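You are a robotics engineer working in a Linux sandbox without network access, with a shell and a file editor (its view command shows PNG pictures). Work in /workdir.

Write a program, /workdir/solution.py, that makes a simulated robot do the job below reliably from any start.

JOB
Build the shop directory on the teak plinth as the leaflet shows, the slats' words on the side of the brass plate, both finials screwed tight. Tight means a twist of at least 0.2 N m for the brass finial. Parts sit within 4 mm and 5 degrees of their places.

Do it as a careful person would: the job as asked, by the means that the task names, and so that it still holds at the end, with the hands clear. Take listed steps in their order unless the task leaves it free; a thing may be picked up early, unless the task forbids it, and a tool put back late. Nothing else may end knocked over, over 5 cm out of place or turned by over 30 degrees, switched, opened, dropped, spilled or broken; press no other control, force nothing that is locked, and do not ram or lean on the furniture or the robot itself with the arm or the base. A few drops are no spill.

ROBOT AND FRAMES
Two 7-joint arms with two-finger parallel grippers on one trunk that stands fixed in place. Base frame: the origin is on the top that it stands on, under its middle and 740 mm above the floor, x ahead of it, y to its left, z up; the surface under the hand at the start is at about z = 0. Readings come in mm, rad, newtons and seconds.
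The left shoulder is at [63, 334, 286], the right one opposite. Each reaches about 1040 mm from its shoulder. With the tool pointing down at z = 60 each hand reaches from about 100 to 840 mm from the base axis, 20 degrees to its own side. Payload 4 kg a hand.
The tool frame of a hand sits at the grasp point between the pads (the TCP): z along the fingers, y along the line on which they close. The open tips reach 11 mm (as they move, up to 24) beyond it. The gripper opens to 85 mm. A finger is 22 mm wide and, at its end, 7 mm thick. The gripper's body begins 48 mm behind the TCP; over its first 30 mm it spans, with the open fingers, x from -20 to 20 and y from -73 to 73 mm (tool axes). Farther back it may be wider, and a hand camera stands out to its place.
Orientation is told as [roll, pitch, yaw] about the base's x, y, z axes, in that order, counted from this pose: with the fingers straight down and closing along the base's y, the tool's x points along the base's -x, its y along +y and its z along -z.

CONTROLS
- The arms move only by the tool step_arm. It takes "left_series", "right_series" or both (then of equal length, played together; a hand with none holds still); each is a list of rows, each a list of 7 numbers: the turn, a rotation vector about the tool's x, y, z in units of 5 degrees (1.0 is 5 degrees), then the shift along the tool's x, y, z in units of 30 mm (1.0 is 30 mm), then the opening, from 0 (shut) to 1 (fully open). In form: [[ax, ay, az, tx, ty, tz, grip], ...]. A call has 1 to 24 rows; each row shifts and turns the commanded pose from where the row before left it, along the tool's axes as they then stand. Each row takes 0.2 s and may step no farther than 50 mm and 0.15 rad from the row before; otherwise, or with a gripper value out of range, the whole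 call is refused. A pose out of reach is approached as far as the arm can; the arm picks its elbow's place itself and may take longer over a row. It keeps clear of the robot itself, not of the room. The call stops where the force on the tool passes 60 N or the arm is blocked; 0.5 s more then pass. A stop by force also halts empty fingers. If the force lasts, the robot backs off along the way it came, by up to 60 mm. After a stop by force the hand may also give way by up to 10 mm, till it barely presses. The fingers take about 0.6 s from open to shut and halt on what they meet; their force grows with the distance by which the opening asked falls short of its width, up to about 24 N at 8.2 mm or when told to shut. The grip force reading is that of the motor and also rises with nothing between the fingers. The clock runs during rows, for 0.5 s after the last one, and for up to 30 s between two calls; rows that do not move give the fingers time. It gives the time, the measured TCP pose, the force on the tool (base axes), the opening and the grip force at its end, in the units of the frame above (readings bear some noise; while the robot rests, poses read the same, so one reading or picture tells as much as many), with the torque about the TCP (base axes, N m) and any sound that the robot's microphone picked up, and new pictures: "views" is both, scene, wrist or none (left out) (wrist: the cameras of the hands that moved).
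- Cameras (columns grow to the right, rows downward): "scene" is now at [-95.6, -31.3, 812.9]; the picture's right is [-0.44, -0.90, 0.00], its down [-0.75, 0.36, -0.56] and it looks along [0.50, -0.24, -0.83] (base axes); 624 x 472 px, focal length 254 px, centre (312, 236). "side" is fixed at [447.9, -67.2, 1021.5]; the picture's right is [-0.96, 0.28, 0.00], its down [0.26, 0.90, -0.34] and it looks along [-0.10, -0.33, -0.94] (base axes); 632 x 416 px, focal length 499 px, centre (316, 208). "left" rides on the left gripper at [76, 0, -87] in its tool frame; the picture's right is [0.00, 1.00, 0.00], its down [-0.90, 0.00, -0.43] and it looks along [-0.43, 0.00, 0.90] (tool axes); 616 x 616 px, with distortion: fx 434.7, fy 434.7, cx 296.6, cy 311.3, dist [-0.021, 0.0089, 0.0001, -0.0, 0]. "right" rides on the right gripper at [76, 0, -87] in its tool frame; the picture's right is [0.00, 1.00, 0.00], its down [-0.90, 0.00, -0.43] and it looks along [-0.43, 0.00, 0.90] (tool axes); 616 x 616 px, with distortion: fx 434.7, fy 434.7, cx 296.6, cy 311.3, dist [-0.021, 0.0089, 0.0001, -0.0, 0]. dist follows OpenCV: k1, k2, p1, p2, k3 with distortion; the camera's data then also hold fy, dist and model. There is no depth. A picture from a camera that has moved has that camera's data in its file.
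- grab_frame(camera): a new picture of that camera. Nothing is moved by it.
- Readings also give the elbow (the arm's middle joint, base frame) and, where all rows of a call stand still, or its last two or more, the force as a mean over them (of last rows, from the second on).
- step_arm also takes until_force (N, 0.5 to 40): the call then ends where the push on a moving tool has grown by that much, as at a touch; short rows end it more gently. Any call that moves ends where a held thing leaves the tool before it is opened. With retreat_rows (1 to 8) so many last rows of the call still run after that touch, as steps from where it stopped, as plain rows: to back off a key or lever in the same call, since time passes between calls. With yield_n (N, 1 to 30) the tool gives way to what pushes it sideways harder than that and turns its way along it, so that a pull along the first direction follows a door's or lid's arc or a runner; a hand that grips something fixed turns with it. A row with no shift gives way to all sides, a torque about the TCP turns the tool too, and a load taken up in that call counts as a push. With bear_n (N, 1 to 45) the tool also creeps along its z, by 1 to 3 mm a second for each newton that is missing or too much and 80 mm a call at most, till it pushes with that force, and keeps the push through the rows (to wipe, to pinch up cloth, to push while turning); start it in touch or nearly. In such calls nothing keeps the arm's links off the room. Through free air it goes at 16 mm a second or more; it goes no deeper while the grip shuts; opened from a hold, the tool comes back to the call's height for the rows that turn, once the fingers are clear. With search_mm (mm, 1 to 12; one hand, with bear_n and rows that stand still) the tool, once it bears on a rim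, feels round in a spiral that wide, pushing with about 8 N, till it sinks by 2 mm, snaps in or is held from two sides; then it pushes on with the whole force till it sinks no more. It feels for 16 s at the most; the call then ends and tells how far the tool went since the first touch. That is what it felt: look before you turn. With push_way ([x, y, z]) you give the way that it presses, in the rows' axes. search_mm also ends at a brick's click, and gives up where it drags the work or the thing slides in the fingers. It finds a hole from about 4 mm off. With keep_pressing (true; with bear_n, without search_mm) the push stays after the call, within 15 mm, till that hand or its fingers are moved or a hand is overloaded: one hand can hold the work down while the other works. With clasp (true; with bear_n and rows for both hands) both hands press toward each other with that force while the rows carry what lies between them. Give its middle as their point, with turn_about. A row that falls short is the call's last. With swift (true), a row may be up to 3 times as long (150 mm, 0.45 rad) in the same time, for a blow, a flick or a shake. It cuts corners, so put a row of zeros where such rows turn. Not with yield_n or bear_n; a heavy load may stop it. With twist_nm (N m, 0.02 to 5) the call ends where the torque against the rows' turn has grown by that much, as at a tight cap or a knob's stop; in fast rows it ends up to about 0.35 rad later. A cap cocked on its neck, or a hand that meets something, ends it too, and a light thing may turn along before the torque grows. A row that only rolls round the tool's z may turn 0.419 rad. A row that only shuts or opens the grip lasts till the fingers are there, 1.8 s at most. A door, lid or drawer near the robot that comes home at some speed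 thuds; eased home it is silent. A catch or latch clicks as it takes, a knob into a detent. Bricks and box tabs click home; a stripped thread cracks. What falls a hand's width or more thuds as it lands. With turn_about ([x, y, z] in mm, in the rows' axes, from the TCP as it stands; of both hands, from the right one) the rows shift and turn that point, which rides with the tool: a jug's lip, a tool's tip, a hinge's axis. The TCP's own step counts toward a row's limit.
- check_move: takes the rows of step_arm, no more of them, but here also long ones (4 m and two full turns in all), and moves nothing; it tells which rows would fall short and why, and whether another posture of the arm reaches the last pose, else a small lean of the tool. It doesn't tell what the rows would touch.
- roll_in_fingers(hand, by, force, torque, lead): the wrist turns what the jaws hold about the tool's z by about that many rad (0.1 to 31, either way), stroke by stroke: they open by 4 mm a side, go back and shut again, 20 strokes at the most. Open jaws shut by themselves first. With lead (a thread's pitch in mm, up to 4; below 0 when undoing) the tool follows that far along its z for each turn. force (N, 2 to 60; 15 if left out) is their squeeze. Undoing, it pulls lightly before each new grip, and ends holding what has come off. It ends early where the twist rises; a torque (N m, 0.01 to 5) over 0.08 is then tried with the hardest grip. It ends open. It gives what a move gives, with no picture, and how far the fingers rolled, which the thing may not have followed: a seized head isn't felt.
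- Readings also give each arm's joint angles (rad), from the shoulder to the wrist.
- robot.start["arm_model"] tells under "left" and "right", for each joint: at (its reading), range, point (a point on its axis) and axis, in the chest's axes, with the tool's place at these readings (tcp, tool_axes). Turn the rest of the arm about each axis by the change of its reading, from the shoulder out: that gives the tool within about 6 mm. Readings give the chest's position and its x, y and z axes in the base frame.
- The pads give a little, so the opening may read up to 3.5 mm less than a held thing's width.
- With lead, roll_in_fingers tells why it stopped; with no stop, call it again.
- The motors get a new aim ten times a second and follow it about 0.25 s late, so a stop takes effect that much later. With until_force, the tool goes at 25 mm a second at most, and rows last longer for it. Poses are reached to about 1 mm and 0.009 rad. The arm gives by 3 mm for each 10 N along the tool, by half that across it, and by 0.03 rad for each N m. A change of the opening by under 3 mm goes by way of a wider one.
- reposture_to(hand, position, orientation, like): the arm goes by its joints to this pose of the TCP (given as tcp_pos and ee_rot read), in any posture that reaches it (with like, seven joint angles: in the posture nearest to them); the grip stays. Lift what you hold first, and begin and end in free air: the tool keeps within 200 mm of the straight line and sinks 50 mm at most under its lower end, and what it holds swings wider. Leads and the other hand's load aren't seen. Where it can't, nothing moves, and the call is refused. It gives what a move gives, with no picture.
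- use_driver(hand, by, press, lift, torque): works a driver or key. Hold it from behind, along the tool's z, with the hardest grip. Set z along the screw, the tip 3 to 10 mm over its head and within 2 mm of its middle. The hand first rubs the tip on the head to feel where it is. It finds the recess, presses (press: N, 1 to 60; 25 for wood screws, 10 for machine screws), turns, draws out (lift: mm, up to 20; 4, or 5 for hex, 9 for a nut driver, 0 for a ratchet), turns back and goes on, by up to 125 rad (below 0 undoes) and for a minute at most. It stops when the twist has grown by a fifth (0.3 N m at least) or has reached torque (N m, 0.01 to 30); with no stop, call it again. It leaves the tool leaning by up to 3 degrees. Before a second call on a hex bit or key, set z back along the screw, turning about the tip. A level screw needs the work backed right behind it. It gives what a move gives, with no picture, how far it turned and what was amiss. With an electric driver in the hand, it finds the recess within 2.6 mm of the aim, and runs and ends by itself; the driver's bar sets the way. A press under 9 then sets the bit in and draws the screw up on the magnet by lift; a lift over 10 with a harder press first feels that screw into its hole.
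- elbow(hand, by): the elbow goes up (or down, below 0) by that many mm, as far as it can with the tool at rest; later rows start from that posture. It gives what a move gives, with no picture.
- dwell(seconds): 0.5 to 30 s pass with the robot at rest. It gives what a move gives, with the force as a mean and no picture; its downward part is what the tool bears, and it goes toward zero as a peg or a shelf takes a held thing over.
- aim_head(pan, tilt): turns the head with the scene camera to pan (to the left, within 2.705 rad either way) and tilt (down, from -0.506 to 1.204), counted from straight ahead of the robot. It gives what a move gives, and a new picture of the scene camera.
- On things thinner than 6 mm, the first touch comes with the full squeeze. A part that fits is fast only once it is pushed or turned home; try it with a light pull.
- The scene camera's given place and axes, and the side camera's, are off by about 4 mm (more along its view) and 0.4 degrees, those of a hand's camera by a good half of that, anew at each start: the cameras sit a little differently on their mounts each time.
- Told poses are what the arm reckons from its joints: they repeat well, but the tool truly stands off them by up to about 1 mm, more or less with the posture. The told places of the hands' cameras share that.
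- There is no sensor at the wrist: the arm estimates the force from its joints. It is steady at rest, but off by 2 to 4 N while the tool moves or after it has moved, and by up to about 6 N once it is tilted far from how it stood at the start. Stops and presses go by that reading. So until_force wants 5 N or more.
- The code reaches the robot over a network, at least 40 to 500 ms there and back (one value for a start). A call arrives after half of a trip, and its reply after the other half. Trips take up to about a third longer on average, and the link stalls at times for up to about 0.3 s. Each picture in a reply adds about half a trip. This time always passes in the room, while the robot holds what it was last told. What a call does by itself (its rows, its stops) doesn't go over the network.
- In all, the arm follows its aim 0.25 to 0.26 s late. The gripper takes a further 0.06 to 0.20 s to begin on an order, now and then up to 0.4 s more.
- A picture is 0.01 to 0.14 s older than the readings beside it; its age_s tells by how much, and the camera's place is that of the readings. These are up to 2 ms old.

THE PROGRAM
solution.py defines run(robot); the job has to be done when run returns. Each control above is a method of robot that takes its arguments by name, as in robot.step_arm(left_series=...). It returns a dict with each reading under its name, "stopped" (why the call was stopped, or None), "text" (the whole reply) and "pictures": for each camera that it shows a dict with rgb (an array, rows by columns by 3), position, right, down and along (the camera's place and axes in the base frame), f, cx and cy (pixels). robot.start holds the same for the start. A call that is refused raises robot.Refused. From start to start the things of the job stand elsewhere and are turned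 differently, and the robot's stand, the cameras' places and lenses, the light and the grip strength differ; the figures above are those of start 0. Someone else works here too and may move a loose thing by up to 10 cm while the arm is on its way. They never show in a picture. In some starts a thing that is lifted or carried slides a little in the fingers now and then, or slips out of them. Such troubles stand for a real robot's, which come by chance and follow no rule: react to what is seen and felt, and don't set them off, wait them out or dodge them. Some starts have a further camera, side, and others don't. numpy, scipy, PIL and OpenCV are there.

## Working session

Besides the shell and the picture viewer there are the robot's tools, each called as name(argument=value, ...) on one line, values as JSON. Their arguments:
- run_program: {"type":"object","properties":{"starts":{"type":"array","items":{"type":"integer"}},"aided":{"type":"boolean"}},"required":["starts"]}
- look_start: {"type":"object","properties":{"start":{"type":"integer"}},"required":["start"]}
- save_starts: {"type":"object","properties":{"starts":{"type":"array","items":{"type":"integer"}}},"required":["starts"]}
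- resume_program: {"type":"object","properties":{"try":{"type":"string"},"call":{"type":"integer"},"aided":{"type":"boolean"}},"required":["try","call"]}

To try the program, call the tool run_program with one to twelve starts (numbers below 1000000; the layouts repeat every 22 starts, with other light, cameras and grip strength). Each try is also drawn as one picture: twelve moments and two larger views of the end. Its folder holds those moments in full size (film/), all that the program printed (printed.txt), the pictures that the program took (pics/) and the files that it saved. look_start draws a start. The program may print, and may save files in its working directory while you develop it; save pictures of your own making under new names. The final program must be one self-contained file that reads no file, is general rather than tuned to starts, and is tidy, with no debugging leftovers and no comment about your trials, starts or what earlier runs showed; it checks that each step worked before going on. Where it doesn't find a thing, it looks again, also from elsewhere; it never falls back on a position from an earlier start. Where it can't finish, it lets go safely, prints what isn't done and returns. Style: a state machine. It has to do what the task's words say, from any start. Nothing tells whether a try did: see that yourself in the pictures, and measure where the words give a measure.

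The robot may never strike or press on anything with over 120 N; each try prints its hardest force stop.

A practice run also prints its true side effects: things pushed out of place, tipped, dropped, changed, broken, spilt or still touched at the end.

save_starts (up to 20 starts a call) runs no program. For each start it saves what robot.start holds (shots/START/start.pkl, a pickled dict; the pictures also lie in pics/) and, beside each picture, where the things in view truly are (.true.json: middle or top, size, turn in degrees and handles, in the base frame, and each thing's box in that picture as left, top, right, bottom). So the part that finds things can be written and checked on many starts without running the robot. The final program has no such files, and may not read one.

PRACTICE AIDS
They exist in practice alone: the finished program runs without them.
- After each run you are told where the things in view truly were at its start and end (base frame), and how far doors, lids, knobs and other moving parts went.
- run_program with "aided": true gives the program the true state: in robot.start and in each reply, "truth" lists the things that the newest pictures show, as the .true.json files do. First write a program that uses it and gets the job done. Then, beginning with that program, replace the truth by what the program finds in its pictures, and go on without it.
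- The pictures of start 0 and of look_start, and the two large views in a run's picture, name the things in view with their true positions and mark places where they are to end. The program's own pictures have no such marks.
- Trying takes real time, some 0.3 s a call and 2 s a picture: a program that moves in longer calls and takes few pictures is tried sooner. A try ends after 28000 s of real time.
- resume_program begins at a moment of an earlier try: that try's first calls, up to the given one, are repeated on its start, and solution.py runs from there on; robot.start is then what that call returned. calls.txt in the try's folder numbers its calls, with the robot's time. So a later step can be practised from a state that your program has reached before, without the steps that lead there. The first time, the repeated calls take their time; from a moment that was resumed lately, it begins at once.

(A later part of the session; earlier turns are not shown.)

```bash
cd /workdir; ls; wc -l src/*.py
```

```text
__pycache__
base.py
build.sh
calib_fit.py
dev.py
ex.py
ex_lib.py
ex_railfin.py
ex_slats.py
exlib.py
explore1.py
leafchk.py
mont.py
pics
quiet.py
runs
shots
solution.py
src
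start0
summ.py
t1.py
t10.py
t11.py
t2.py
t3.py
t4.py
t5.py
t6.py
t7.py
t8.py
t9.py
tmp
viz.py
   98 src/a_geom.py
  222 src/b_view.py
   81 src/c_hand.py
  144 src/d_parts.py
  122 src/e_find.py
  122 src/f_arm.py
  789 total
```

```bash
cd /workdir; cat src/a_geom.py src/b_view.py src/c_hand.py
```

```text
import copy
import functools
import itertools
import math

import cv2
import numpy as np
from scipy.spatial.transform import Rotation

# ---------------------------------------------------------------- geometry

UP = np.array([0.0, 0.0, 1.0])
TOOL_DOWN = np.diag([-1.0, 1.0, -1.0])


def vec(*values):
    return np.array(values, float)


def norm(v):
    return float(np.linalg.norm(v))


def unit(v):
    return np.asarray(v, float) / norm(v)


def wrap(angle, period=2 * math.pi):
    return (angle + period / 2) % period - period / 2


def heading(v):
    return math.atan2(v[1], v[0])


def direction(yaw):
    return vec(math.cos(yaw), math.sin(yaw), 0)


def at_height(point, z):
    return vec(point[0], point[1], z)


def turn(rotvec):
    return Rotation.from_rotvec(np.asarray(rotvec, float)).as_matrix()


def rotvec_of(matrix):
    return Rotation.from_matrix(matrix).as_rotvec()


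class Pose:
    """A rigid frame: origin p in mm and axes R as columns."""

    def __init__(self, p=(0, 0, 0), R=None):
        self.p = np.array(p, float)
        self.R = np.eye(3) if R is None else np.array(R, float)

    @staticmethod
    def upright(p, yaw):
        return Pose(p, turn(UP * yaw))

    def __matmul__(self, other):
        if isinstance(other, Pose):
            return Pose(self.p + self.R @ other.p, self.R @ other.R)
        return np.asarray(other, float) @ self.R.T + self.p

    def inverse(self):
        return Pose(-self.R.T @ self.p, self.R.T)

    def shifted(self, by):
        return Pose(self.p + by, self.R)

    def nudged(self, step):
        """Moved by a shift (mm) and a rotation vector, both along its own axes."""
        return self @ Pose(step[:3], turn(step[3:]))

    def turned(self, rotvec, about):
        """Turned by a rotation vector about a point, both in the parent frame."""
        R = turn(rotvec)
        return Pose(about + R @ (self.p - about), R @ self.R)

    @property
    def yaw(self):
        return heading(self.R[:, 0])

    @property
    def lean(self):
        return math.acos(min(1.0, abs(self.R[2, 2])))


def tool_down(p, side, lean=0.0):
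    """A tool pose with the fingers down and the camera toward the heading side.

    A positive lean swings the wrist away from the camera, which then looks more steeply down.
    """
    return Pose(p, turn(UP * (side + math.pi)) @ TOOL_DOWN @ turn([0, lean, 0]))


# ---------------------------------------------------------------- pictures

CAMERA_TILT = math.asin(0.4304)
CAMERA_MOUNT = Pose([76, 0, -87], np.array([
    [0, 1, 0],
    [-math.cos(CAMERA_TILT), 0, -math.sin(CAMERA_TILT)],
    [-math.sin(CAMERA_TILT), 0, math.cos(CAMERA_TILT)]]).T)

TABLE_HUE = vec(0.31, -0.32)


def above(value, edge, blur=0.03):
    return np.clip((value - edge) / (2 * blur) + 0.5, 0, 1)


def hue_and_level(rgb):
    """The logarithms of red and blue against green, and of green itself."""
    level = np.log(cv2.GaussianBlur(rgb, (0, 0), 0.9) + 4)
    return level[..., [0, 2]] - level[..., 1:2], level[..., 1]


def commonest_hue(hues, guess, reach):
    bins = np.arange(-reach, reach + 0.005, 0.01)
    counts = cv2.GaussianBlur(np.histogram2d(*(hues - guess).T, (bins, bins))[0], (0, 0), 1.5)
    if counts.sum() <= 0.08 * len(hues):
        return guess
    return guess + bins[list(np.unravel_index(counts.argmax(), counts.shape))] + 0.005


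def colour_maps(rgb, free, table_hue):
    """How much each pixel looks like each colour, from 0 to 1. The table serves as the grey card."""
    hue, level = hue_and_level(rgb)
    hue = hue - commonest_hue(hue[free > 0], table_hue, 0.04)
    bare = 1 - above(np.linalg.norm(hue, axis=2), 0.06, 0.015)
    light = level - np.median(level[bare * free >= min(0.5, (bare * free).max())])
    red, blue = hue[..., 0] + TABLE_HUE[0], hue[..., 1] + TABLE_HUE[1]
    grey = 1 - above(np.hypot(red - 0.02, blue), 0.15)
    maps = {
        "bare": bare,
        "grey": grey,
        "white": grey * above(light, 0.1, 0.2),
        "black": grey * (1 - above(light, 0.35, 0.1)),
        "red": above(red, 0.36) * above(blue, -0.2),
        "yellow": above(-blue, 0.45) * (1 - above(red, 0.3)),
        "green": above(-red, 0.1) * (1 - above(blue, 0.0)),
        "blue": above(blue, 0.13) * (1 - above(red, 0.05)),
        "brass": above(-blue - 0.6 * red, 0.38, 0.05) * above(red, 0.05),
        "teak": np.maximum(above(blue, -0.27) * above(-blue, 0.04) * above(red, 0.16) * (1 - above(red, 0.38)),
                           above(red, 0.42) * above(-blue, 0.25) * above(-light, 0.4, 0.1)),
        "pine": above(-hue[..., 0], 0.04, 0.015) * above(hue[..., 0], -0.14) * (1 - above(abs(hue[..., 1]), 0.12)),
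        "light": light,
    }
    return {name: np.asarray(image, np.float32) for name, image in maps.items()}


class View:
    """A picture with its camera. A hand camera's view also knows the tool's pose."""

    def __init__(self, picture, mount=None, opening=None, table_hue=TABLE_HUE):
        self.table_hue = table_hue
        self.rgb = np.asarray(picture["rgb"], np.float32)[..., :3]
        axes = np.array([picture["right"], picture["down"], picture["along"]], float).T
        self.camera = Pose(picture["position"], turn(rotvec_of(axes)))
        self.focal = vec(picture["f"], picture.get("fy", picture["f"]))
        self.centre = vec(picture["cx"], picture["cy"])
        self.dist = np.array(picture.get("dist", np.zeros(5)), float)
        self.tone = cv2.GaussianBlur(np.log(self.rgb + 20), (0, 0), 0.6)
        self.free = np.ones(self.rgb.shape[:2], np.float32)
        if mount is not None:
            self.tool = self.camera @ CAMERA_MOUNT.inverse()
            self.camera = self.tool @ mount
            if opening is not None:
                for corners in finger_hulls(opening):
                    self.hide(self.tool @ corners)

    def maps(self):
        return colour_maps(self.rgb, self.free, self.table_hue)

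    def project(self, points):
        local = (np.asarray(points, float) - self.camera.p) @ self.camera.R
        xy = local[..., :2] / np.maximum(local[..., 2:], 1e-3)
        r2 = np.minimum((xy ** 2).sum(-1, keepdims=True), 4.0)
        return self.centre + self.focal * xy * (1 + self.dist[0] * r2 + self.dist[1] * r2 ** 2)

    def ray(self, pixel):
        bent = (np.asarray(pixel, float) - self.centre) / self.focal
        xy = bent
        for _ in range(3):
            r2 = xy @ xy
            xy = bent / (1 + self.dist[0] * r2 + self.dist[1] * r2 ** 2)
        return unit(self.camera.R @ [xy[0], xy[1], 1])

    def on_level(self, pixel, z):
        ray = self.ray(pixel)
        return self.camera.p + ray * (z - self.camera.p[2]) / ray[2]

    def hide(self, corners):
        """Leaves out of all measurements what a convex body covers."""
        pixels = np.clip(self.project(corners), -5000, 5000).astype(np.int32)
        cv2.fillConvexPoly(self.free, cv2.convexHull(pixels), 0.0)

    def sample(self, image, pixels):
        pixels = np.clip(pixels, -5000, 5000).astype(np.float32)
        grid = pixels.reshape(-1, pixels.shape[-2], 2)
        values = cv2.remap(image, grid[..., 0], grid[..., 1], cv2.INTER_LINEAR)
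        return values.reshape(pixels.shape[:-1] + image.shape[2:])

    def read(self, colour, points):
        """A colour map's values at points in the room, and which of these are in sight."""
        pixels = self.project(points)
        return self.sample(self.maps[colour], pixels), self.sample(self.free, pixels) > 0.99


class Edges:
    """Straight edges of a part, cut into pieces of a few points each."""

    POINTS = 6

    def __init__(self, segments, piece=8.0, dark=0):
        """Each segment is (start, end), followed by the normals of the faces that may show it.

        With dark = 1 the picture is known to get darker along the last normal, with -1 lighter.
        """
        points, along, faces = [], [], []
        for start, end, *normals in segments:
            start, end = np.array(start, float), np.array(end, float)
            count = max(1, round(norm(end - start) / piece))
            share = (np.arange(count * self.POINTS) + 0.5) / (count * self.POINTS)
            points.append((start + share[:, None] * (end - start)).reshape(count, self.POINTS, 3))
            along += [unit(end - start)] * count
            faces += [[normals[0], normals[-1]] if normals else np.zeros((2, 3))] * count
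        self.points = np.concatenate(points)
        self.along = np.array(along)
        self.faces = np.array(faces, float)
        self.darker = dark * self.faces[:, 1]

    def __add__(self, other):
        both = copy.copy(self)
        for name in ("points", "along", "faces", "darker"):
            setattr(both, name, np.concatenate([getattr(self, name), getattr(other, name)]))
        return both

    def facing(self, eye):
        sight = eye - self.points.mean(1)
        sight /= np.linalg.norm(sight, axis=1, keepdims=True)
        return (np.einsum("nkj,nj->nk", self.faces, sight).max(1) > 0.03) | ~self.faces.any((1, 2))


def edge_profiles(view, edges, pose, reach):
    """For each piece in sight: its index, its normal in the picture and the contrast along that."""
    points = pose @ edges.points
    pixels = view.project(points)
    along, darker = (view.project(points.mean(1) + 0.1 * way @ pose.R.T) - view.project(points.mean(1))
                     for way in (edges.along, edges.darker))
    normal = along[:, ::-1] * [1, -1] / (np.linalg.norm(along, axis=1, keepdims=True) + 1e-9)
    shown = (view.sample(view.free, pixels).min(1) > 0.99) & edges.facing(pose.inverse() @ view.camera.p)
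    index = np.flatnonzero(shown)
    offsets = np.arange(-2 * round(reach) - 4, 2 * round(reach) + 5) / 2
    if not len(index):
        return index, normal[index], offsets[2:-2], np.zeros((0, len(offsets) - 4))
    probes = pixels[index, :, None] + normal[index, None, None] * offsets[:, None]
    profile = view.sample(view.tone, probes).mean(1)
    usable = view.sample(view.free, probes).min(1) > 0.99
    step = profile[:, 4:] - profile[:, :-4]
    right_way = np.sign((darker * normal).sum(1))[index, None] * step.sum(2) <= 0
    contrast = np.linalg.norm(step, axis=2) * (usable[:, 4:] & usable[:, :-4] & right_way)
    return index, normal[index], offsets[2:-2], contrast


def edge_score(view, edges, pose, reach=1, full=0.25):
    """How well a picture bears out the edges at a pose, from 0 to 1."""
    index, _, _, contrast = edge_profiles(view, edges, pose, reach)
    if len(index) < 4:
        return 0.0
    return float(np.tanh(contrast.max(1) / full).mean())


def fit_edges(views, edges, pose, sigma, reaches=(6, 4, 2, 2), faint=0.04):
    """Pulls a pose onto the edges in the pictures.

    sigma tells how far each of the six freedoms (along the part's axes) may go; 0 locks it.
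    Returns the pose and the share of the pieces in sight that lie on an edge.
    """
    sigma = np.array(sigma, float)
    loose = np.flatnonzero(sigma)
    basis = np.eye(6)[:, loose] * sigma[loose]
    state = np.zeros(len(loose))
    middles = edges.points.mean(1)
    share = 0.0
    for reach in reaches:
        current = pose.nudged(basis @ state)
        slopes, gaps, weights = [], [], []
        for view in views:
            index, normal, offsets, contrast = edge_profiles(view, edges, current, reach)
            if not len(index):
                continue
            inner = contrast[:, 1:-1]
            peaks = (inner >= contrast[:, :-2]) & (inner >= contrast[:, 2:])
            appeal = np.sqrt(inner) * peaks * np.exp(-0.5 * (offsets[1:-1] / reach) ** 2)
            best = appeal.argmax(1) + 1
            before, top, after = (contrast[np.arange(len(index)), best + k] for k in (-1, 0, 1))
            found = (appeal.max(1) > 0) & (top > faint)
            gaps.append(offsets[best] + 0.25 * (after - before) / (2 * top - before - after + 1e-6) * found)
            weights.append(found * np.tanh(top / (4 * faint)))
            here = view.project(current @ middles[index])
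            slopes.append(np.stack([
                ((view.project(pose.nudged(basis @ (state + 0.01 * e)) @ middles[index]) - here)
                 * normal).sum(1) / 0.01 for e in np.eye(len(loose))], 1))
        if not gaps:
            return pose, 0.0
        slopes, gaps, weights = np.concatenate(slopes), np.concatenate(gaps), np.concatenate(weights)
        step = np.zeros(len(loose))
        for scale in np.geomspace(reach, max(0.5, reach / 6), 8):
            trust = weights / (1 + ((gaps - slopes @ step) / scale) ** 2) ** 2 / 0.5 ** 2
            step = np.linalg.solve(slopes.T @ (slopes * trust[:, None]) + np.eye(len(loose)),
                                   slopes.T @ (trust * gaps) - state)
        state += step
        share = float(((np.abs(gaps - slopes @ step) < 1.0) & (weights > 0)).mean())
    return pose.nudged(basis @ state), share


# ---------------------------------------------------------------- the gripper as its camera sees it

FULL_OPENING = 85.2


def box(xs, ys, zs):
    return np.array(list(itertools.product(xs, ys, zs)), float)


def tip_reach(opening):
    """How far the fingertips stand beyond the TCP."""
    return float(np.interp(opening, [0, 22, 45, 65, FULL_OPENING], [24, 23.8, 21.8, 17.8, 10.6]))


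def finger_hulls(opening):
    """Convex bodies, in the tool frame, that cover the gripper with a small margin."""
    tip, gap = tip_reach(opening), opening / 2
    hulls = [box([-22, 22], [-40, 40], [-48, -80])]
    for side in (-1, 1):
        hulls.append(box([-12, 12], [side * (gap - 0.8), side * (gap + 8)], [tip + 0.5, tip - 40]))
        hulls.append(box([-9, 9], [side * (gap + 6), side * (gap + 15)], [tip - 4, tip - 45]))
        hulls.append(np.vstack([box([-20, 20], [side * (gap + 1), side * (gap + 30)], [tip - 38]),
                                box([-20, 20], [side * 3, side * 75], [-75])]))
    return hulls


def pad_edges():
    """The edges of the fully open pads, in the tool frame."""
    segments = []
    for side in (-1, 1):
        face, rubber, back = (side * (FULL_OPENING / 2 + depth) for depth in (0, 1.37, 6.48))
        segments += [((7, face, 10.64), (-7, face, 10.64)),
                     ((-11, face, 4), (-11, face, -19)),
                     ((11, back, 3), (11, back, -25)),
                     ((11, rubber, 6), (11, rubber, -25)),
                     ((8.43, rubber, 10.64), (8.43, back - side * 0.5, 10.64)),
                     ((11, rubber + side * 0.6, -26.9), (11, back - side * 0.5, -26.9))]
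    return Edges(segments, 4)


def find_mount(picture):
    """The camera's true place on its hand, from a picture of the open pads, or None."""
    view, pads = View(picture, CAMERA_MOUNT), pad_edges()
    shifts = itertools.product(np.arange(-7.5, 8, 1.5), np.arange(-6, 6.5, 1.0), np.arange(-10, 11, 2.0))
    guesses = sorted((view.tool.nudged(vec(*shift, 0, 0, 0)) for shift in shifts),
                     key=lambda tool: -edge_score(view, pads, tool, 1.5))
    fits = [fit_edges([view], pads, tool, [3, 3, 3, 0.004, 0.004, 0.004], (5, 3, 2, 2, 2))
            for tool in guesses[:8]]
    tool, share = max(fits, key=lambda fit: fit[1])
    return tool.inverse() @ view.camera if share > 0.85 else None

def find_table_hue(pictures, mount):
    """The hue of the table in front of the trunk, as this camera renders it."""
    spots = box(np.arange(120, 450, 6), np.arange(-480, 0, 6), [0])
    hues = []
    for picture in pictures:
        view = View(picture, mount, FULL_OPENING)
        pixels = view.project(spots)
        hues.append(view.sample(hue_and_level(view.rgb)[0], pixels)[view.sample(view.free, pixels) > 0.99])
    return commonest_hue(np.concatenate(hues), TABLE_HUE, 0.6)


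def hand_points(opening):
    """Points on the hand and wrist, in the tool frame, for judging clearances."""
    tip, gap = tip_reach(opening), opening / 2
    points = []
    for side in (-1, 1):
        points += [box([-9, 0, 9], [side * gap, side * (gap + 7)], [tip]),
                   box([-11, 0, 11], [side * gap, side * (gap + 7)], [tip - 5, tip - 14]),
                   box([-11, 11], [side * gap, side * (gap + 15)], [tip - 24, tip - 36]),
                   box([-20, 0, 20], [side * (gap + 10), side * (gap + 28)], [tip - 48]),
                   box([-20, 0, 20], [side * 12, side * 38, side * max(63, gap + 31)], [-48, -75])]
    points += [box([-51, -35], [-20, 0, 20], [-82, -118]),
               box([62, 80, 98], [-22, 0, 22], [-82, -113]),
               box([87], [-45, 0, 45], [-135, -162])]
    points += [[vec(0, 0, -height) + 46 * direction(k * math.pi / 4) for k in range(8)]
               for height in range(115, 370, 50)]
    return np.vstack(points)
```

```bash
cd /workdir; cat src/d_parts.py src/e_find.py src/f_arm.py
```

```text
# ---------------------------------------------------------------- the parts
# A part's frame has its origin in the middle of its body, with z up and x along its length when it is in place.
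# The brass plate and the words face -y. A post's groove faces +x.

SLAT_ORDER = ("blue", "yellow", "green", "white", "red", "black")
PLINTH_SIZE = vec(250, 110, 39)
POST_SIZE = vec(22, 22, 188)
SLAT_SIZE = vec(150, 6, 26)
RAIL_SIZE = vec(200, 28, 14)
FINIAL_SIZE = vec(26.8, 26.8, 24)
SOCKET_X, SOCKET_WIDTH, SOCKET_DEPTH = 79.0, 22.7, 30.6
GROOVE_FLOOR, GROOVE_MOUTH = 3.6, 10.0
STUD_X, STUD_LENGTH = -3.0, 23.0
HOLE_X, HOLE_RADIUS = 82.0, 3.6
FRAME_HEIGHT = POST_SIZE[2] - SOCKET_DEPTH

UPRIGHT = np.eye(3)
ON_FACE = turn([math.pi / 2, 0, 0])
ON_END = turn([0, math.pi / 2, 0])
UPSIDE_DOWN = turn([math.pi, 0, 0])


def corners(size):
    return box(*[(-side / 2, side / 2) for side in size])


def rim(size, z, x=0.0, trim=0.0, face=UP):
    """The four edges of a level rectangle, shortened by trim at the corners."""
    a, b = size[0] / 2, size[1] / 2
    return ([((x - a + trim, s * b, z), (x + a - trim, s * b, z), face, (0, s, 0)) for s in (-1, 1)]
            + [((x + s * a, trim - b, z), (x + s * a, b - trim, z), face, (s, 0, 0)) for s in (-1, 1)])


def uprights(size):
    return [(corner, corner * [1, 1, -1], np.sign(corner) * [1, 0, 0], np.sign(corner) * [0, 1, 0])
            for corner in corners(size)[::2]]


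def circle(radius, z, x=0.0, count=12):
    return np.array([vec(x, 0, z) + radius * direction(2 * math.pi * k / count) for k in range(count)])


def ring(radius, z, x=0.0, count=12):
    points = circle(radius, z, x, count)
    return [(a, b, UP, unit((a + b) / 2 - vec(x, 0, z))) for a, b in zip(points, np.roll(points, 1, 0))]


def post_top():
    half, mouth = POST_SIZE[0] / 2, GROOVE_MOUTH / 2
    outline = [(half, -mouth), (half, -half), (-half, -half), (-half, half), (half, half), (half, mouth),
               (GROOVE_FLOOR, mouth), (GROOVE_FLOOR, -mouth), (half, -mouth)]
    return [((*a, POST_SIZE[2] / 2), (*b, POST_SIZE[2] / 2), UP) for a, b in zip(outline, outline[1:])]


SOCKET_EDGES = Edges([edge for x in (-SOCKET_X, SOCKET_X)
                      for edge in rim([SOCKET_WIDTH] * 2, PLINTH_SIZE[2] / 2, x, trim=1)], 4, dark=-1)
PLINTH_OUTLINE = Edges(rim(PLINTH_SIZE, PLINTH_SIZE[2] / 2, trim=7), 12)
POST_TOP_EDGES = Edges(post_top(), 3)
HELD_POST_EDGES = (POST_TOP_EDGES + Edges(uprights(POST_SIZE), 12)
                   + Edges(rim(POST_SIZE, -POST_SIZE[2] / 2, trim=1, face=-UP), 3, dark=1))
SLAT_EDGES = Edges(rim(SLAT_SIZE, SLAT_SIZE[2] / 2), 6)
HOLE_EDGES = Edges([edge for x in (-HOLE_X, HOLE_X) for edge in ring(HOLE_RADIUS, RAIL_SIZE[2] / 2, x, 8)])
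RAIL_EDGES = Edges(rim(RAIL_SIZE, RAIL_SIZE[2] / 2, trim=4), 8) + HOLE_EDGES


class Thing:
    """A box-like thing on the table: what it looks like, and where it was last seen."""

    def __init__(self, name, size, colour, rests=((UPRIGHT, 0),), edges=None):
        """rests lists the ways it can lie: an attitude and the height of what it lies on."""
        self.name, self.size, self.colour, self.rests, self.edges = name, size, colour, rests, edges
        self.pose = None
        self.fitted = False

    def bodies(self, pose):
        """The convex bodies that show in its colour, as their corners in the room."""
        return [pose @ corners(self.size)]

    def bulk(self):
        """Points all over it, in its own frame."""
        return box(*[np.linspace(-side / 2, side / 2, 2 + int(side / 8)) for side in self.size])

    def half_height(self, R):
        return float(np.abs(R[2]) @ self.size) / 2

    def resting(self, place, yaw, attitude, floor=0.0):
        return Pose(at_height(place, floor + self.half_height(attitude)), turn(UP * yaw) @ attitude)

    def patch(self, attitude):
        """Length and width of the coloured patch that it makes from above, and its height over the middle."""
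        length, width, _ = np.abs(attitude) @ self.size
        return length, max(width, 10), 0.5 * self.half_height(attitude)


class Post(Thing):
    """A polished post: only the face that looks up is bright, the others mirror the table."""

    def __init__(self, name):
        rests = [(UPRIGHT, 6), (UPRIGHT, 0), (UPRIGHT, 39), (ON_END, 0), (ON_END, 39)]
        super().__init__(name, POST_SIZE, "white", rests, POST_TOP_EDGES)

    def bodies(self, pose):
        axis = np.abs(pose.R[2]).argmax()
        points = corners(self.size)
        return [pose @ points[points[:, axis] * pose.R[2, axis] > 0]]

    def bulk(self):
        return np.vstack([super().bulk(), circle(3, POST_SIZE[2] / 2 + STUD_LENGTH, STUD_X, 4)])

    def patch(self, attitude):
        return *super().patch(attitude)[:2], self.half_height(attitude)


class Slat(Thing):
    def __init__(self, colour):
        rests = [(UPRIGHT, 8), (UPRIGHT, 0), (UPRIGHT, 39), (ON_FACE, 0), (ON_FACE, 34), (ON_FACE, 39)]
        super().__init__(colour + " slat", SLAT_SIZE, colour, rests, SLAT_EDGES)
        self.words = None


class Rail(Thing):
    def __init__(self):
        rests = [(attitude, floor) for attitude in (UPRIGHT, ON_FACE) for floor in (0, 39)]
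        super().__init__("top rail", RAIL_SIZE, "teak", rests, RAIL_EDGES)


class Finial(Thing):
    HEAD = np.vstack([circle(13.5, -6), circle(13.5, 7), circle(7, 10.8), [[0, 0, 12]]])
    NECK = np.vstack([circle(8, -12), circle(8, -6)])

    def __init__(self, name):
        rests = [(attitude, floor) for attitude in (UPRIGHT, ON_END, UPSIDE_DOWN) for floor in (0, 39)]
        super().__init__(name, FINIAL_SIZE, "brass", rests)

    def bodies(self, pose):
        return [pose @ self.HEAD, pose @ self.NECK]

    def bulk(self):
        return np.vstack([self.HEAD, self.NECK])

    def patch(self, attitude):
        return 22, 22, 0


# ---------------------------------------------------------------- finding things in pictures

WORK_CENTRE, WORK_RADIUS = vec(280, -330, 0), 650.0


def level_grid(centre, radius, cell, z):
    steps = np.arange(-round(radius / cell), round(radius / cell) + 1) * cell
    return np.stack(np.meshgrid(centre[0] + steps, centre[1] + steps, [z]), -1)[:, :, 0]


def plan_view(views, colour, grid):
    """A colour's mean over the views at each point of the grid, and how many views show the point."""
    total, count = np.zeros((2, *grid.shape[:-1]), np.float32)
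    for view in views:
        value, shown = view.read(colour, grid)
        total += value * shown
        count += shown
    return total / np.maximum(count, 1), count


def find_patches(views, colour, length, width, z, centre, radius, count=3):
    """The places and headings on a level where a rectangle of that colour stands out best."""
    cell, border = (5.0, 15.0) if width > 50 else (2.5, 10.0)
    grid = level_grid(centre, radius, cell, z)
    image, _ = plan_view(views, colour, grid)
    size, middle = image.shape, (len(image) - 1) / 2
    along, across, strip = (2 * round(side / cell / 2 - 0.4) + 1 for side in (length, width, border))
    best, headings = np.full(size, -1, np.float32), np.zeros(size)
    for yaw in np.arange(0, math.pi, min(0.5, 1.1 * min(width, 25) / length)) if length > width else (0, 0.5, 1):
        spin = cv2.getRotationMatrix2D((middle, middle), math.degrees(yaw), 1)
        level = cv2.warpAffine(image, spin, size)
        sides, ends = cv2.blur(level, (along, strip)), cv2.blur(level, (strip, across))
        score = cv2.blur(level, (along, across)) - 0.4 * sum(
            np.roll(sides, s * ((across + strip) // 2 + 2), 0) + np.roll(ends, s * ((along + strip) // 2 + 2), 1)
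            for s in (-1, 1))
        score = cv2.warpAffine(score, spin, size, flags=cv2.WARP_INVERSE_MAP)
        headings[score > best] = yaw
        best = np.maximum(best, score)
    patches = []
    for _ in range(count):
        row, column = np.unravel_index(best.argmax(), size)
        if best[row, column] > 0.2:
            patches.append((grid[row, column], headings[row, column]))
        cv2.circle(best, (int(column), int(row)), round(max(0.25 * length, 20) / cell), -1, -1)
    return patches


def cover(view, thing, pose, rim_width=0):
    """The pixels in sight that a thing would cover, or those of a rim around it, and their window."""
    outlines = [np.clip(view.project(points), -2000, 2000) for points in thing.bodies(pose)]
    pixels = np.vstack(outlines)
    low = np.clip(pixels.min(0) - 2 * rim_width - 1, 0, view.free.shape[::-1]).astype(int)
    high = np.clip(pixels.max(0) + 2 * rim_width + 2, 0, view.free.shape[::-1]).astype(int)
    window = np.s_[low[1]:high[1], low[0]:high[0]]
    mask = np.zeros(view.free[window].shape, np.uint8)
    if mask.size:
        for outline in outlines:
            cv2.fillConvexPoly(mask, cv2.convexHull(np.round((outline - low) * 16).astype(np.int32)), 1, shift=4)
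        if rim_width:
            inner = cv2.dilate(mask, np.ones((3, 3), np.uint8), iterations=rim_width)
            mask = cv2.dilate(inner, np.ones((3, 3), np.uint8), iterations=rim_width) - inner
    return mask * view.free[window], window


def evidence(views, thing, pose):
    """Pixels of the right colour that the thing would cover, less those of other colours."""
    total = 0.0
    for view in views:
        mask, window = cover(view, thing, pose)
        total += float((mask * (view.maps[thing.colour][window] - 0.45)).sum())
    return total


def likeness(views, thing, pose):
    """The share of the thing that shows its colour, less the share of its surroundings that does."""
    shares = []
    for rim_width in (0, 4):
        covers = [(view, *cover(view, thing, pose, rim_width)) for view in views]
        shares.append(sum(float((mask * view.maps[thing.colour][window]).sum()) for view, mask, window in covers)
                      / (sum(float(mask.sum()) for _, mask, _ in covers) + 30))
    return shares[0] - shares[1]


def climb(views, thing, pose, steps, rounds=7):
    """Shifts and turns a pose, by shrinking steps along the room's axes, to where the evidence is best."""
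    moves = np.diag(np.array(steps, float))[np.flatnonzero(steps)]
    best, chance = evidence(views, thing, pose), np.random.default_rng(0)
    for scale in np.geomspace(1, 0.06, rounds):
        mixed = np.linalg.qr(chance.normal(size=(len(moves),) * 2))[0] @ moves
        for move in np.vstack([moves, mixed]) * scale:
            for sign in (1, -1):
                start = best
                for _ in range(6):
                    trial = pose.turned(sign * move[3:], pose.p).shifted(sign * move[:3])
                    score = evidence(views, thing, trial)
                    if score <= best:
                        break
                    pose, best = trial, score
                if best > start:
                    break
    return pose, best


def level_steps(thing, attitude):
    return vec(5, 5, 0, 0, 0, 8 / max(thing.patch(attitude)[0], 20))


def candidates(views, thing, centre=WORK_CENTRE, radius=WORK_RADIUS, rests=None):
    """The poses in which the thing might be resting, the likeliest first, each with its likeness."""
    found, searched = [], {}
    for attitude, floor in rests or thing.rests:
        length, width, lift = thing.patch(attitude)
        z = floor + thing.half_height(attitude) + lift
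        key = (length, width, round(z / 20))
        if key not in searched:
            searched[key] = find_patches(views, thing.colour, length, width, z, centre, radius)
        for place, yaw in searched[key]:
            pose, _ = climb(views, thing, thing.resting(place, yaw, attitude, floor), level_steps(thing, attitude), 3)
            found.append((likeness(views, thing, pose), pose))
    return sorted(found, key=lambda entry: -entry[0])



# ---------------------------------------------------------------- arms

TOOL_LENGTH = 309.5
SAFE_HEIGHT = 310.0


class Trouble(Exception):
    """A step did not go as it should."""


class Arm:
    def __init__(self, robot, side):
        self.robot, self.side = robot, side
        self.shoulder = np.array(robot.start["arm_model"][side]["point"][1]) + robot.start["chest position"]
        self.mount = None
        self.grip = 1.0
        self.read(robot.start)
        self.aim = self.pose

    def read(self, reply):
        value = lambda name: np.array(reply[f"{self.side}_{name}"], float)
        self.pose = Pose(value("tcp_pos"), Rotation.from_euler("xyz", value("ee_rot")).as_matrix() @ TOOL_DOWN)
        self.force, self.torque = value("contact_force"), value("wrist_torque")
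        self.opening, self.joints, self.elbow = float(value("grip_width")), value("joint angles"), value("elbow")
        return reply

    def wrist(self, pose):
        return pose.p - TOOL_LENGTH * pose.R[:, 2]

    def bearing(self, pose):
        return heading(self.wrist(pose) - self.shoulder)

    def roll(self, pose):
        """The wrist's roll at a pose: 0 with the camera turned away from the shoulder."""
        return wrap(heading(pose.R[:, 1]) + math.pi / 2 - self.bearing(pose))

    def path(self, start, goal, swing):
        """Poses from start to goal as a function of the share of the way.

        With swing the hand goes round the shoulder and turns the way that its last joint allows.
        """
        if not swing:
            spin = rotvec_of(goal.R @ start.R.T)
            return lambda t: Pose(start.p + t * (goal.p - start.p), turn(t * spin) @ start.R)
        roll = self.roll(start)
        if start is self.aim:
            joint = self.joints[6] * (1 if self.side == "right" else -1)
            roll = joint + wrap(roll - joint)
        yaw = wrap(self.bearing(goal) - self.bearing(start)) + self.roll(goal) - roll
        rest = rotvec_of(turn(-UP * yaw) @ goal.R @ start.R.T)
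        first, last = start.p - self.shoulder, goal.p - self.shoulder
        sweep = wrap(heading(last) - heading(first))

        def pose_at(t):
            radius = (1 - t) * norm(first[:2]) + t * norm(last[:2])
            p = self.shoulder + radius * direction(heading(first) + t * sweep)
            return Pose(at_height(p, (1 - t) * start.p[2] + t * goal.p[2]),
                        turn(UP * yaw * t) @ turn(t * rest) @ start.R)
        return pose_at

    def waypoints(self, start, goal, stride, swing=False, twist=0.12):
        """The poses of the rows for a move that eases in and out."""
        pose_at = self.path(start, goal, swing)
        probes = [pose_at(t) for t in np.linspace(0, 1, 13)]
        rows = 12 * max(max(norm(b.p - a.p) / stride, norm(rotvec_of(a.R.T @ b.R)) / twist)
                        for a, b in zip(probes, probes[1:]))
        count = max(1, math.ceil(rows))
        speeds = np.ones(count) if count < 3 else vec(0.33, 0.67, *np.ones(count - 2), 0.67, 0.33)
        return [pose_at(t) for t in np.cumsum(speeds) / speeds.sum()]

    def rows(self, poses):
        steps = [a.inverse() @ b for a, b in zip([self.aim] + poses, poses)]
        return [[*map(float, rotvec_of(step.R) / math.radians(5)), *map(float, step.p / 30), self.grip]
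                for step in steps]

    def play(self, rows, **options):
        """Plays rows and returns why they were stopped, or None."""
        for first in range(0, len(rows), 24):
            reply = self.robot.step_arm(**{f"{self.side}_series": rows[first:first + 24]}, **options)
            if self.read(reply)["stopped"]:
                return reply["stopped"]
        return None

    def still(self, count):
        return [[0.0] * 6 + [self.grip]] * count

    def objection(self, *goals):
        """Why the arm could not swing to the first goal and go straight through the others, or None."""
        pose_at = self.path(self.aim, goals[0], True)
        poses = [pose_at(t) for t in (0.25, 0.5, 0.75)] + list(goals)
        text = self.robot.check_move(**{f"{self.side}_series": self.rows(poses)})["text"]
        return text if "would fall short" in text else None

    def follow(self, poses, settle=0, **options):
        """Goes through the poses and returns why it was stopped, or None."""
        stopped = self.play(self.rows(poses) + self.still(settle), **options)
        self.aim = self.pose if stopped else poses[-1]
        return stopped

    def push(self, goal, stride=4.0, settle=1, **options):
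        """A slow straight move that may end in touch with something."""
        return self.follow(self.waypoints(self.aim, goal, stride, twist=0.03), settle, **options)

    def move(self, goal, stride=40.0, swing=False, settle=0):
        """A move through free air."""
        stopped = self.follow(self.waypoints(self.aim, goal, stride, swing), settle)
        miss = self.aim.inverse() @ self.pose
        if settle:
            self.aim = self.aim.nudged((1.0 if norm(miss.p) > 1.5 else 0.3) * np.r_[miss.p, rotvec_of(miss.R)])
        return stopped

    def set_opening(self, width):
        self.grip = float(np.clip(width / FULL_OPENING, 0, 1))
        self.play(self.still(1))

    def picture(self):
        return self.robot.grab_frame(camera=self.side)["pictures"][self.side]

    def look(self):
        return View(self.picture(), self.mount, self.opening)
```

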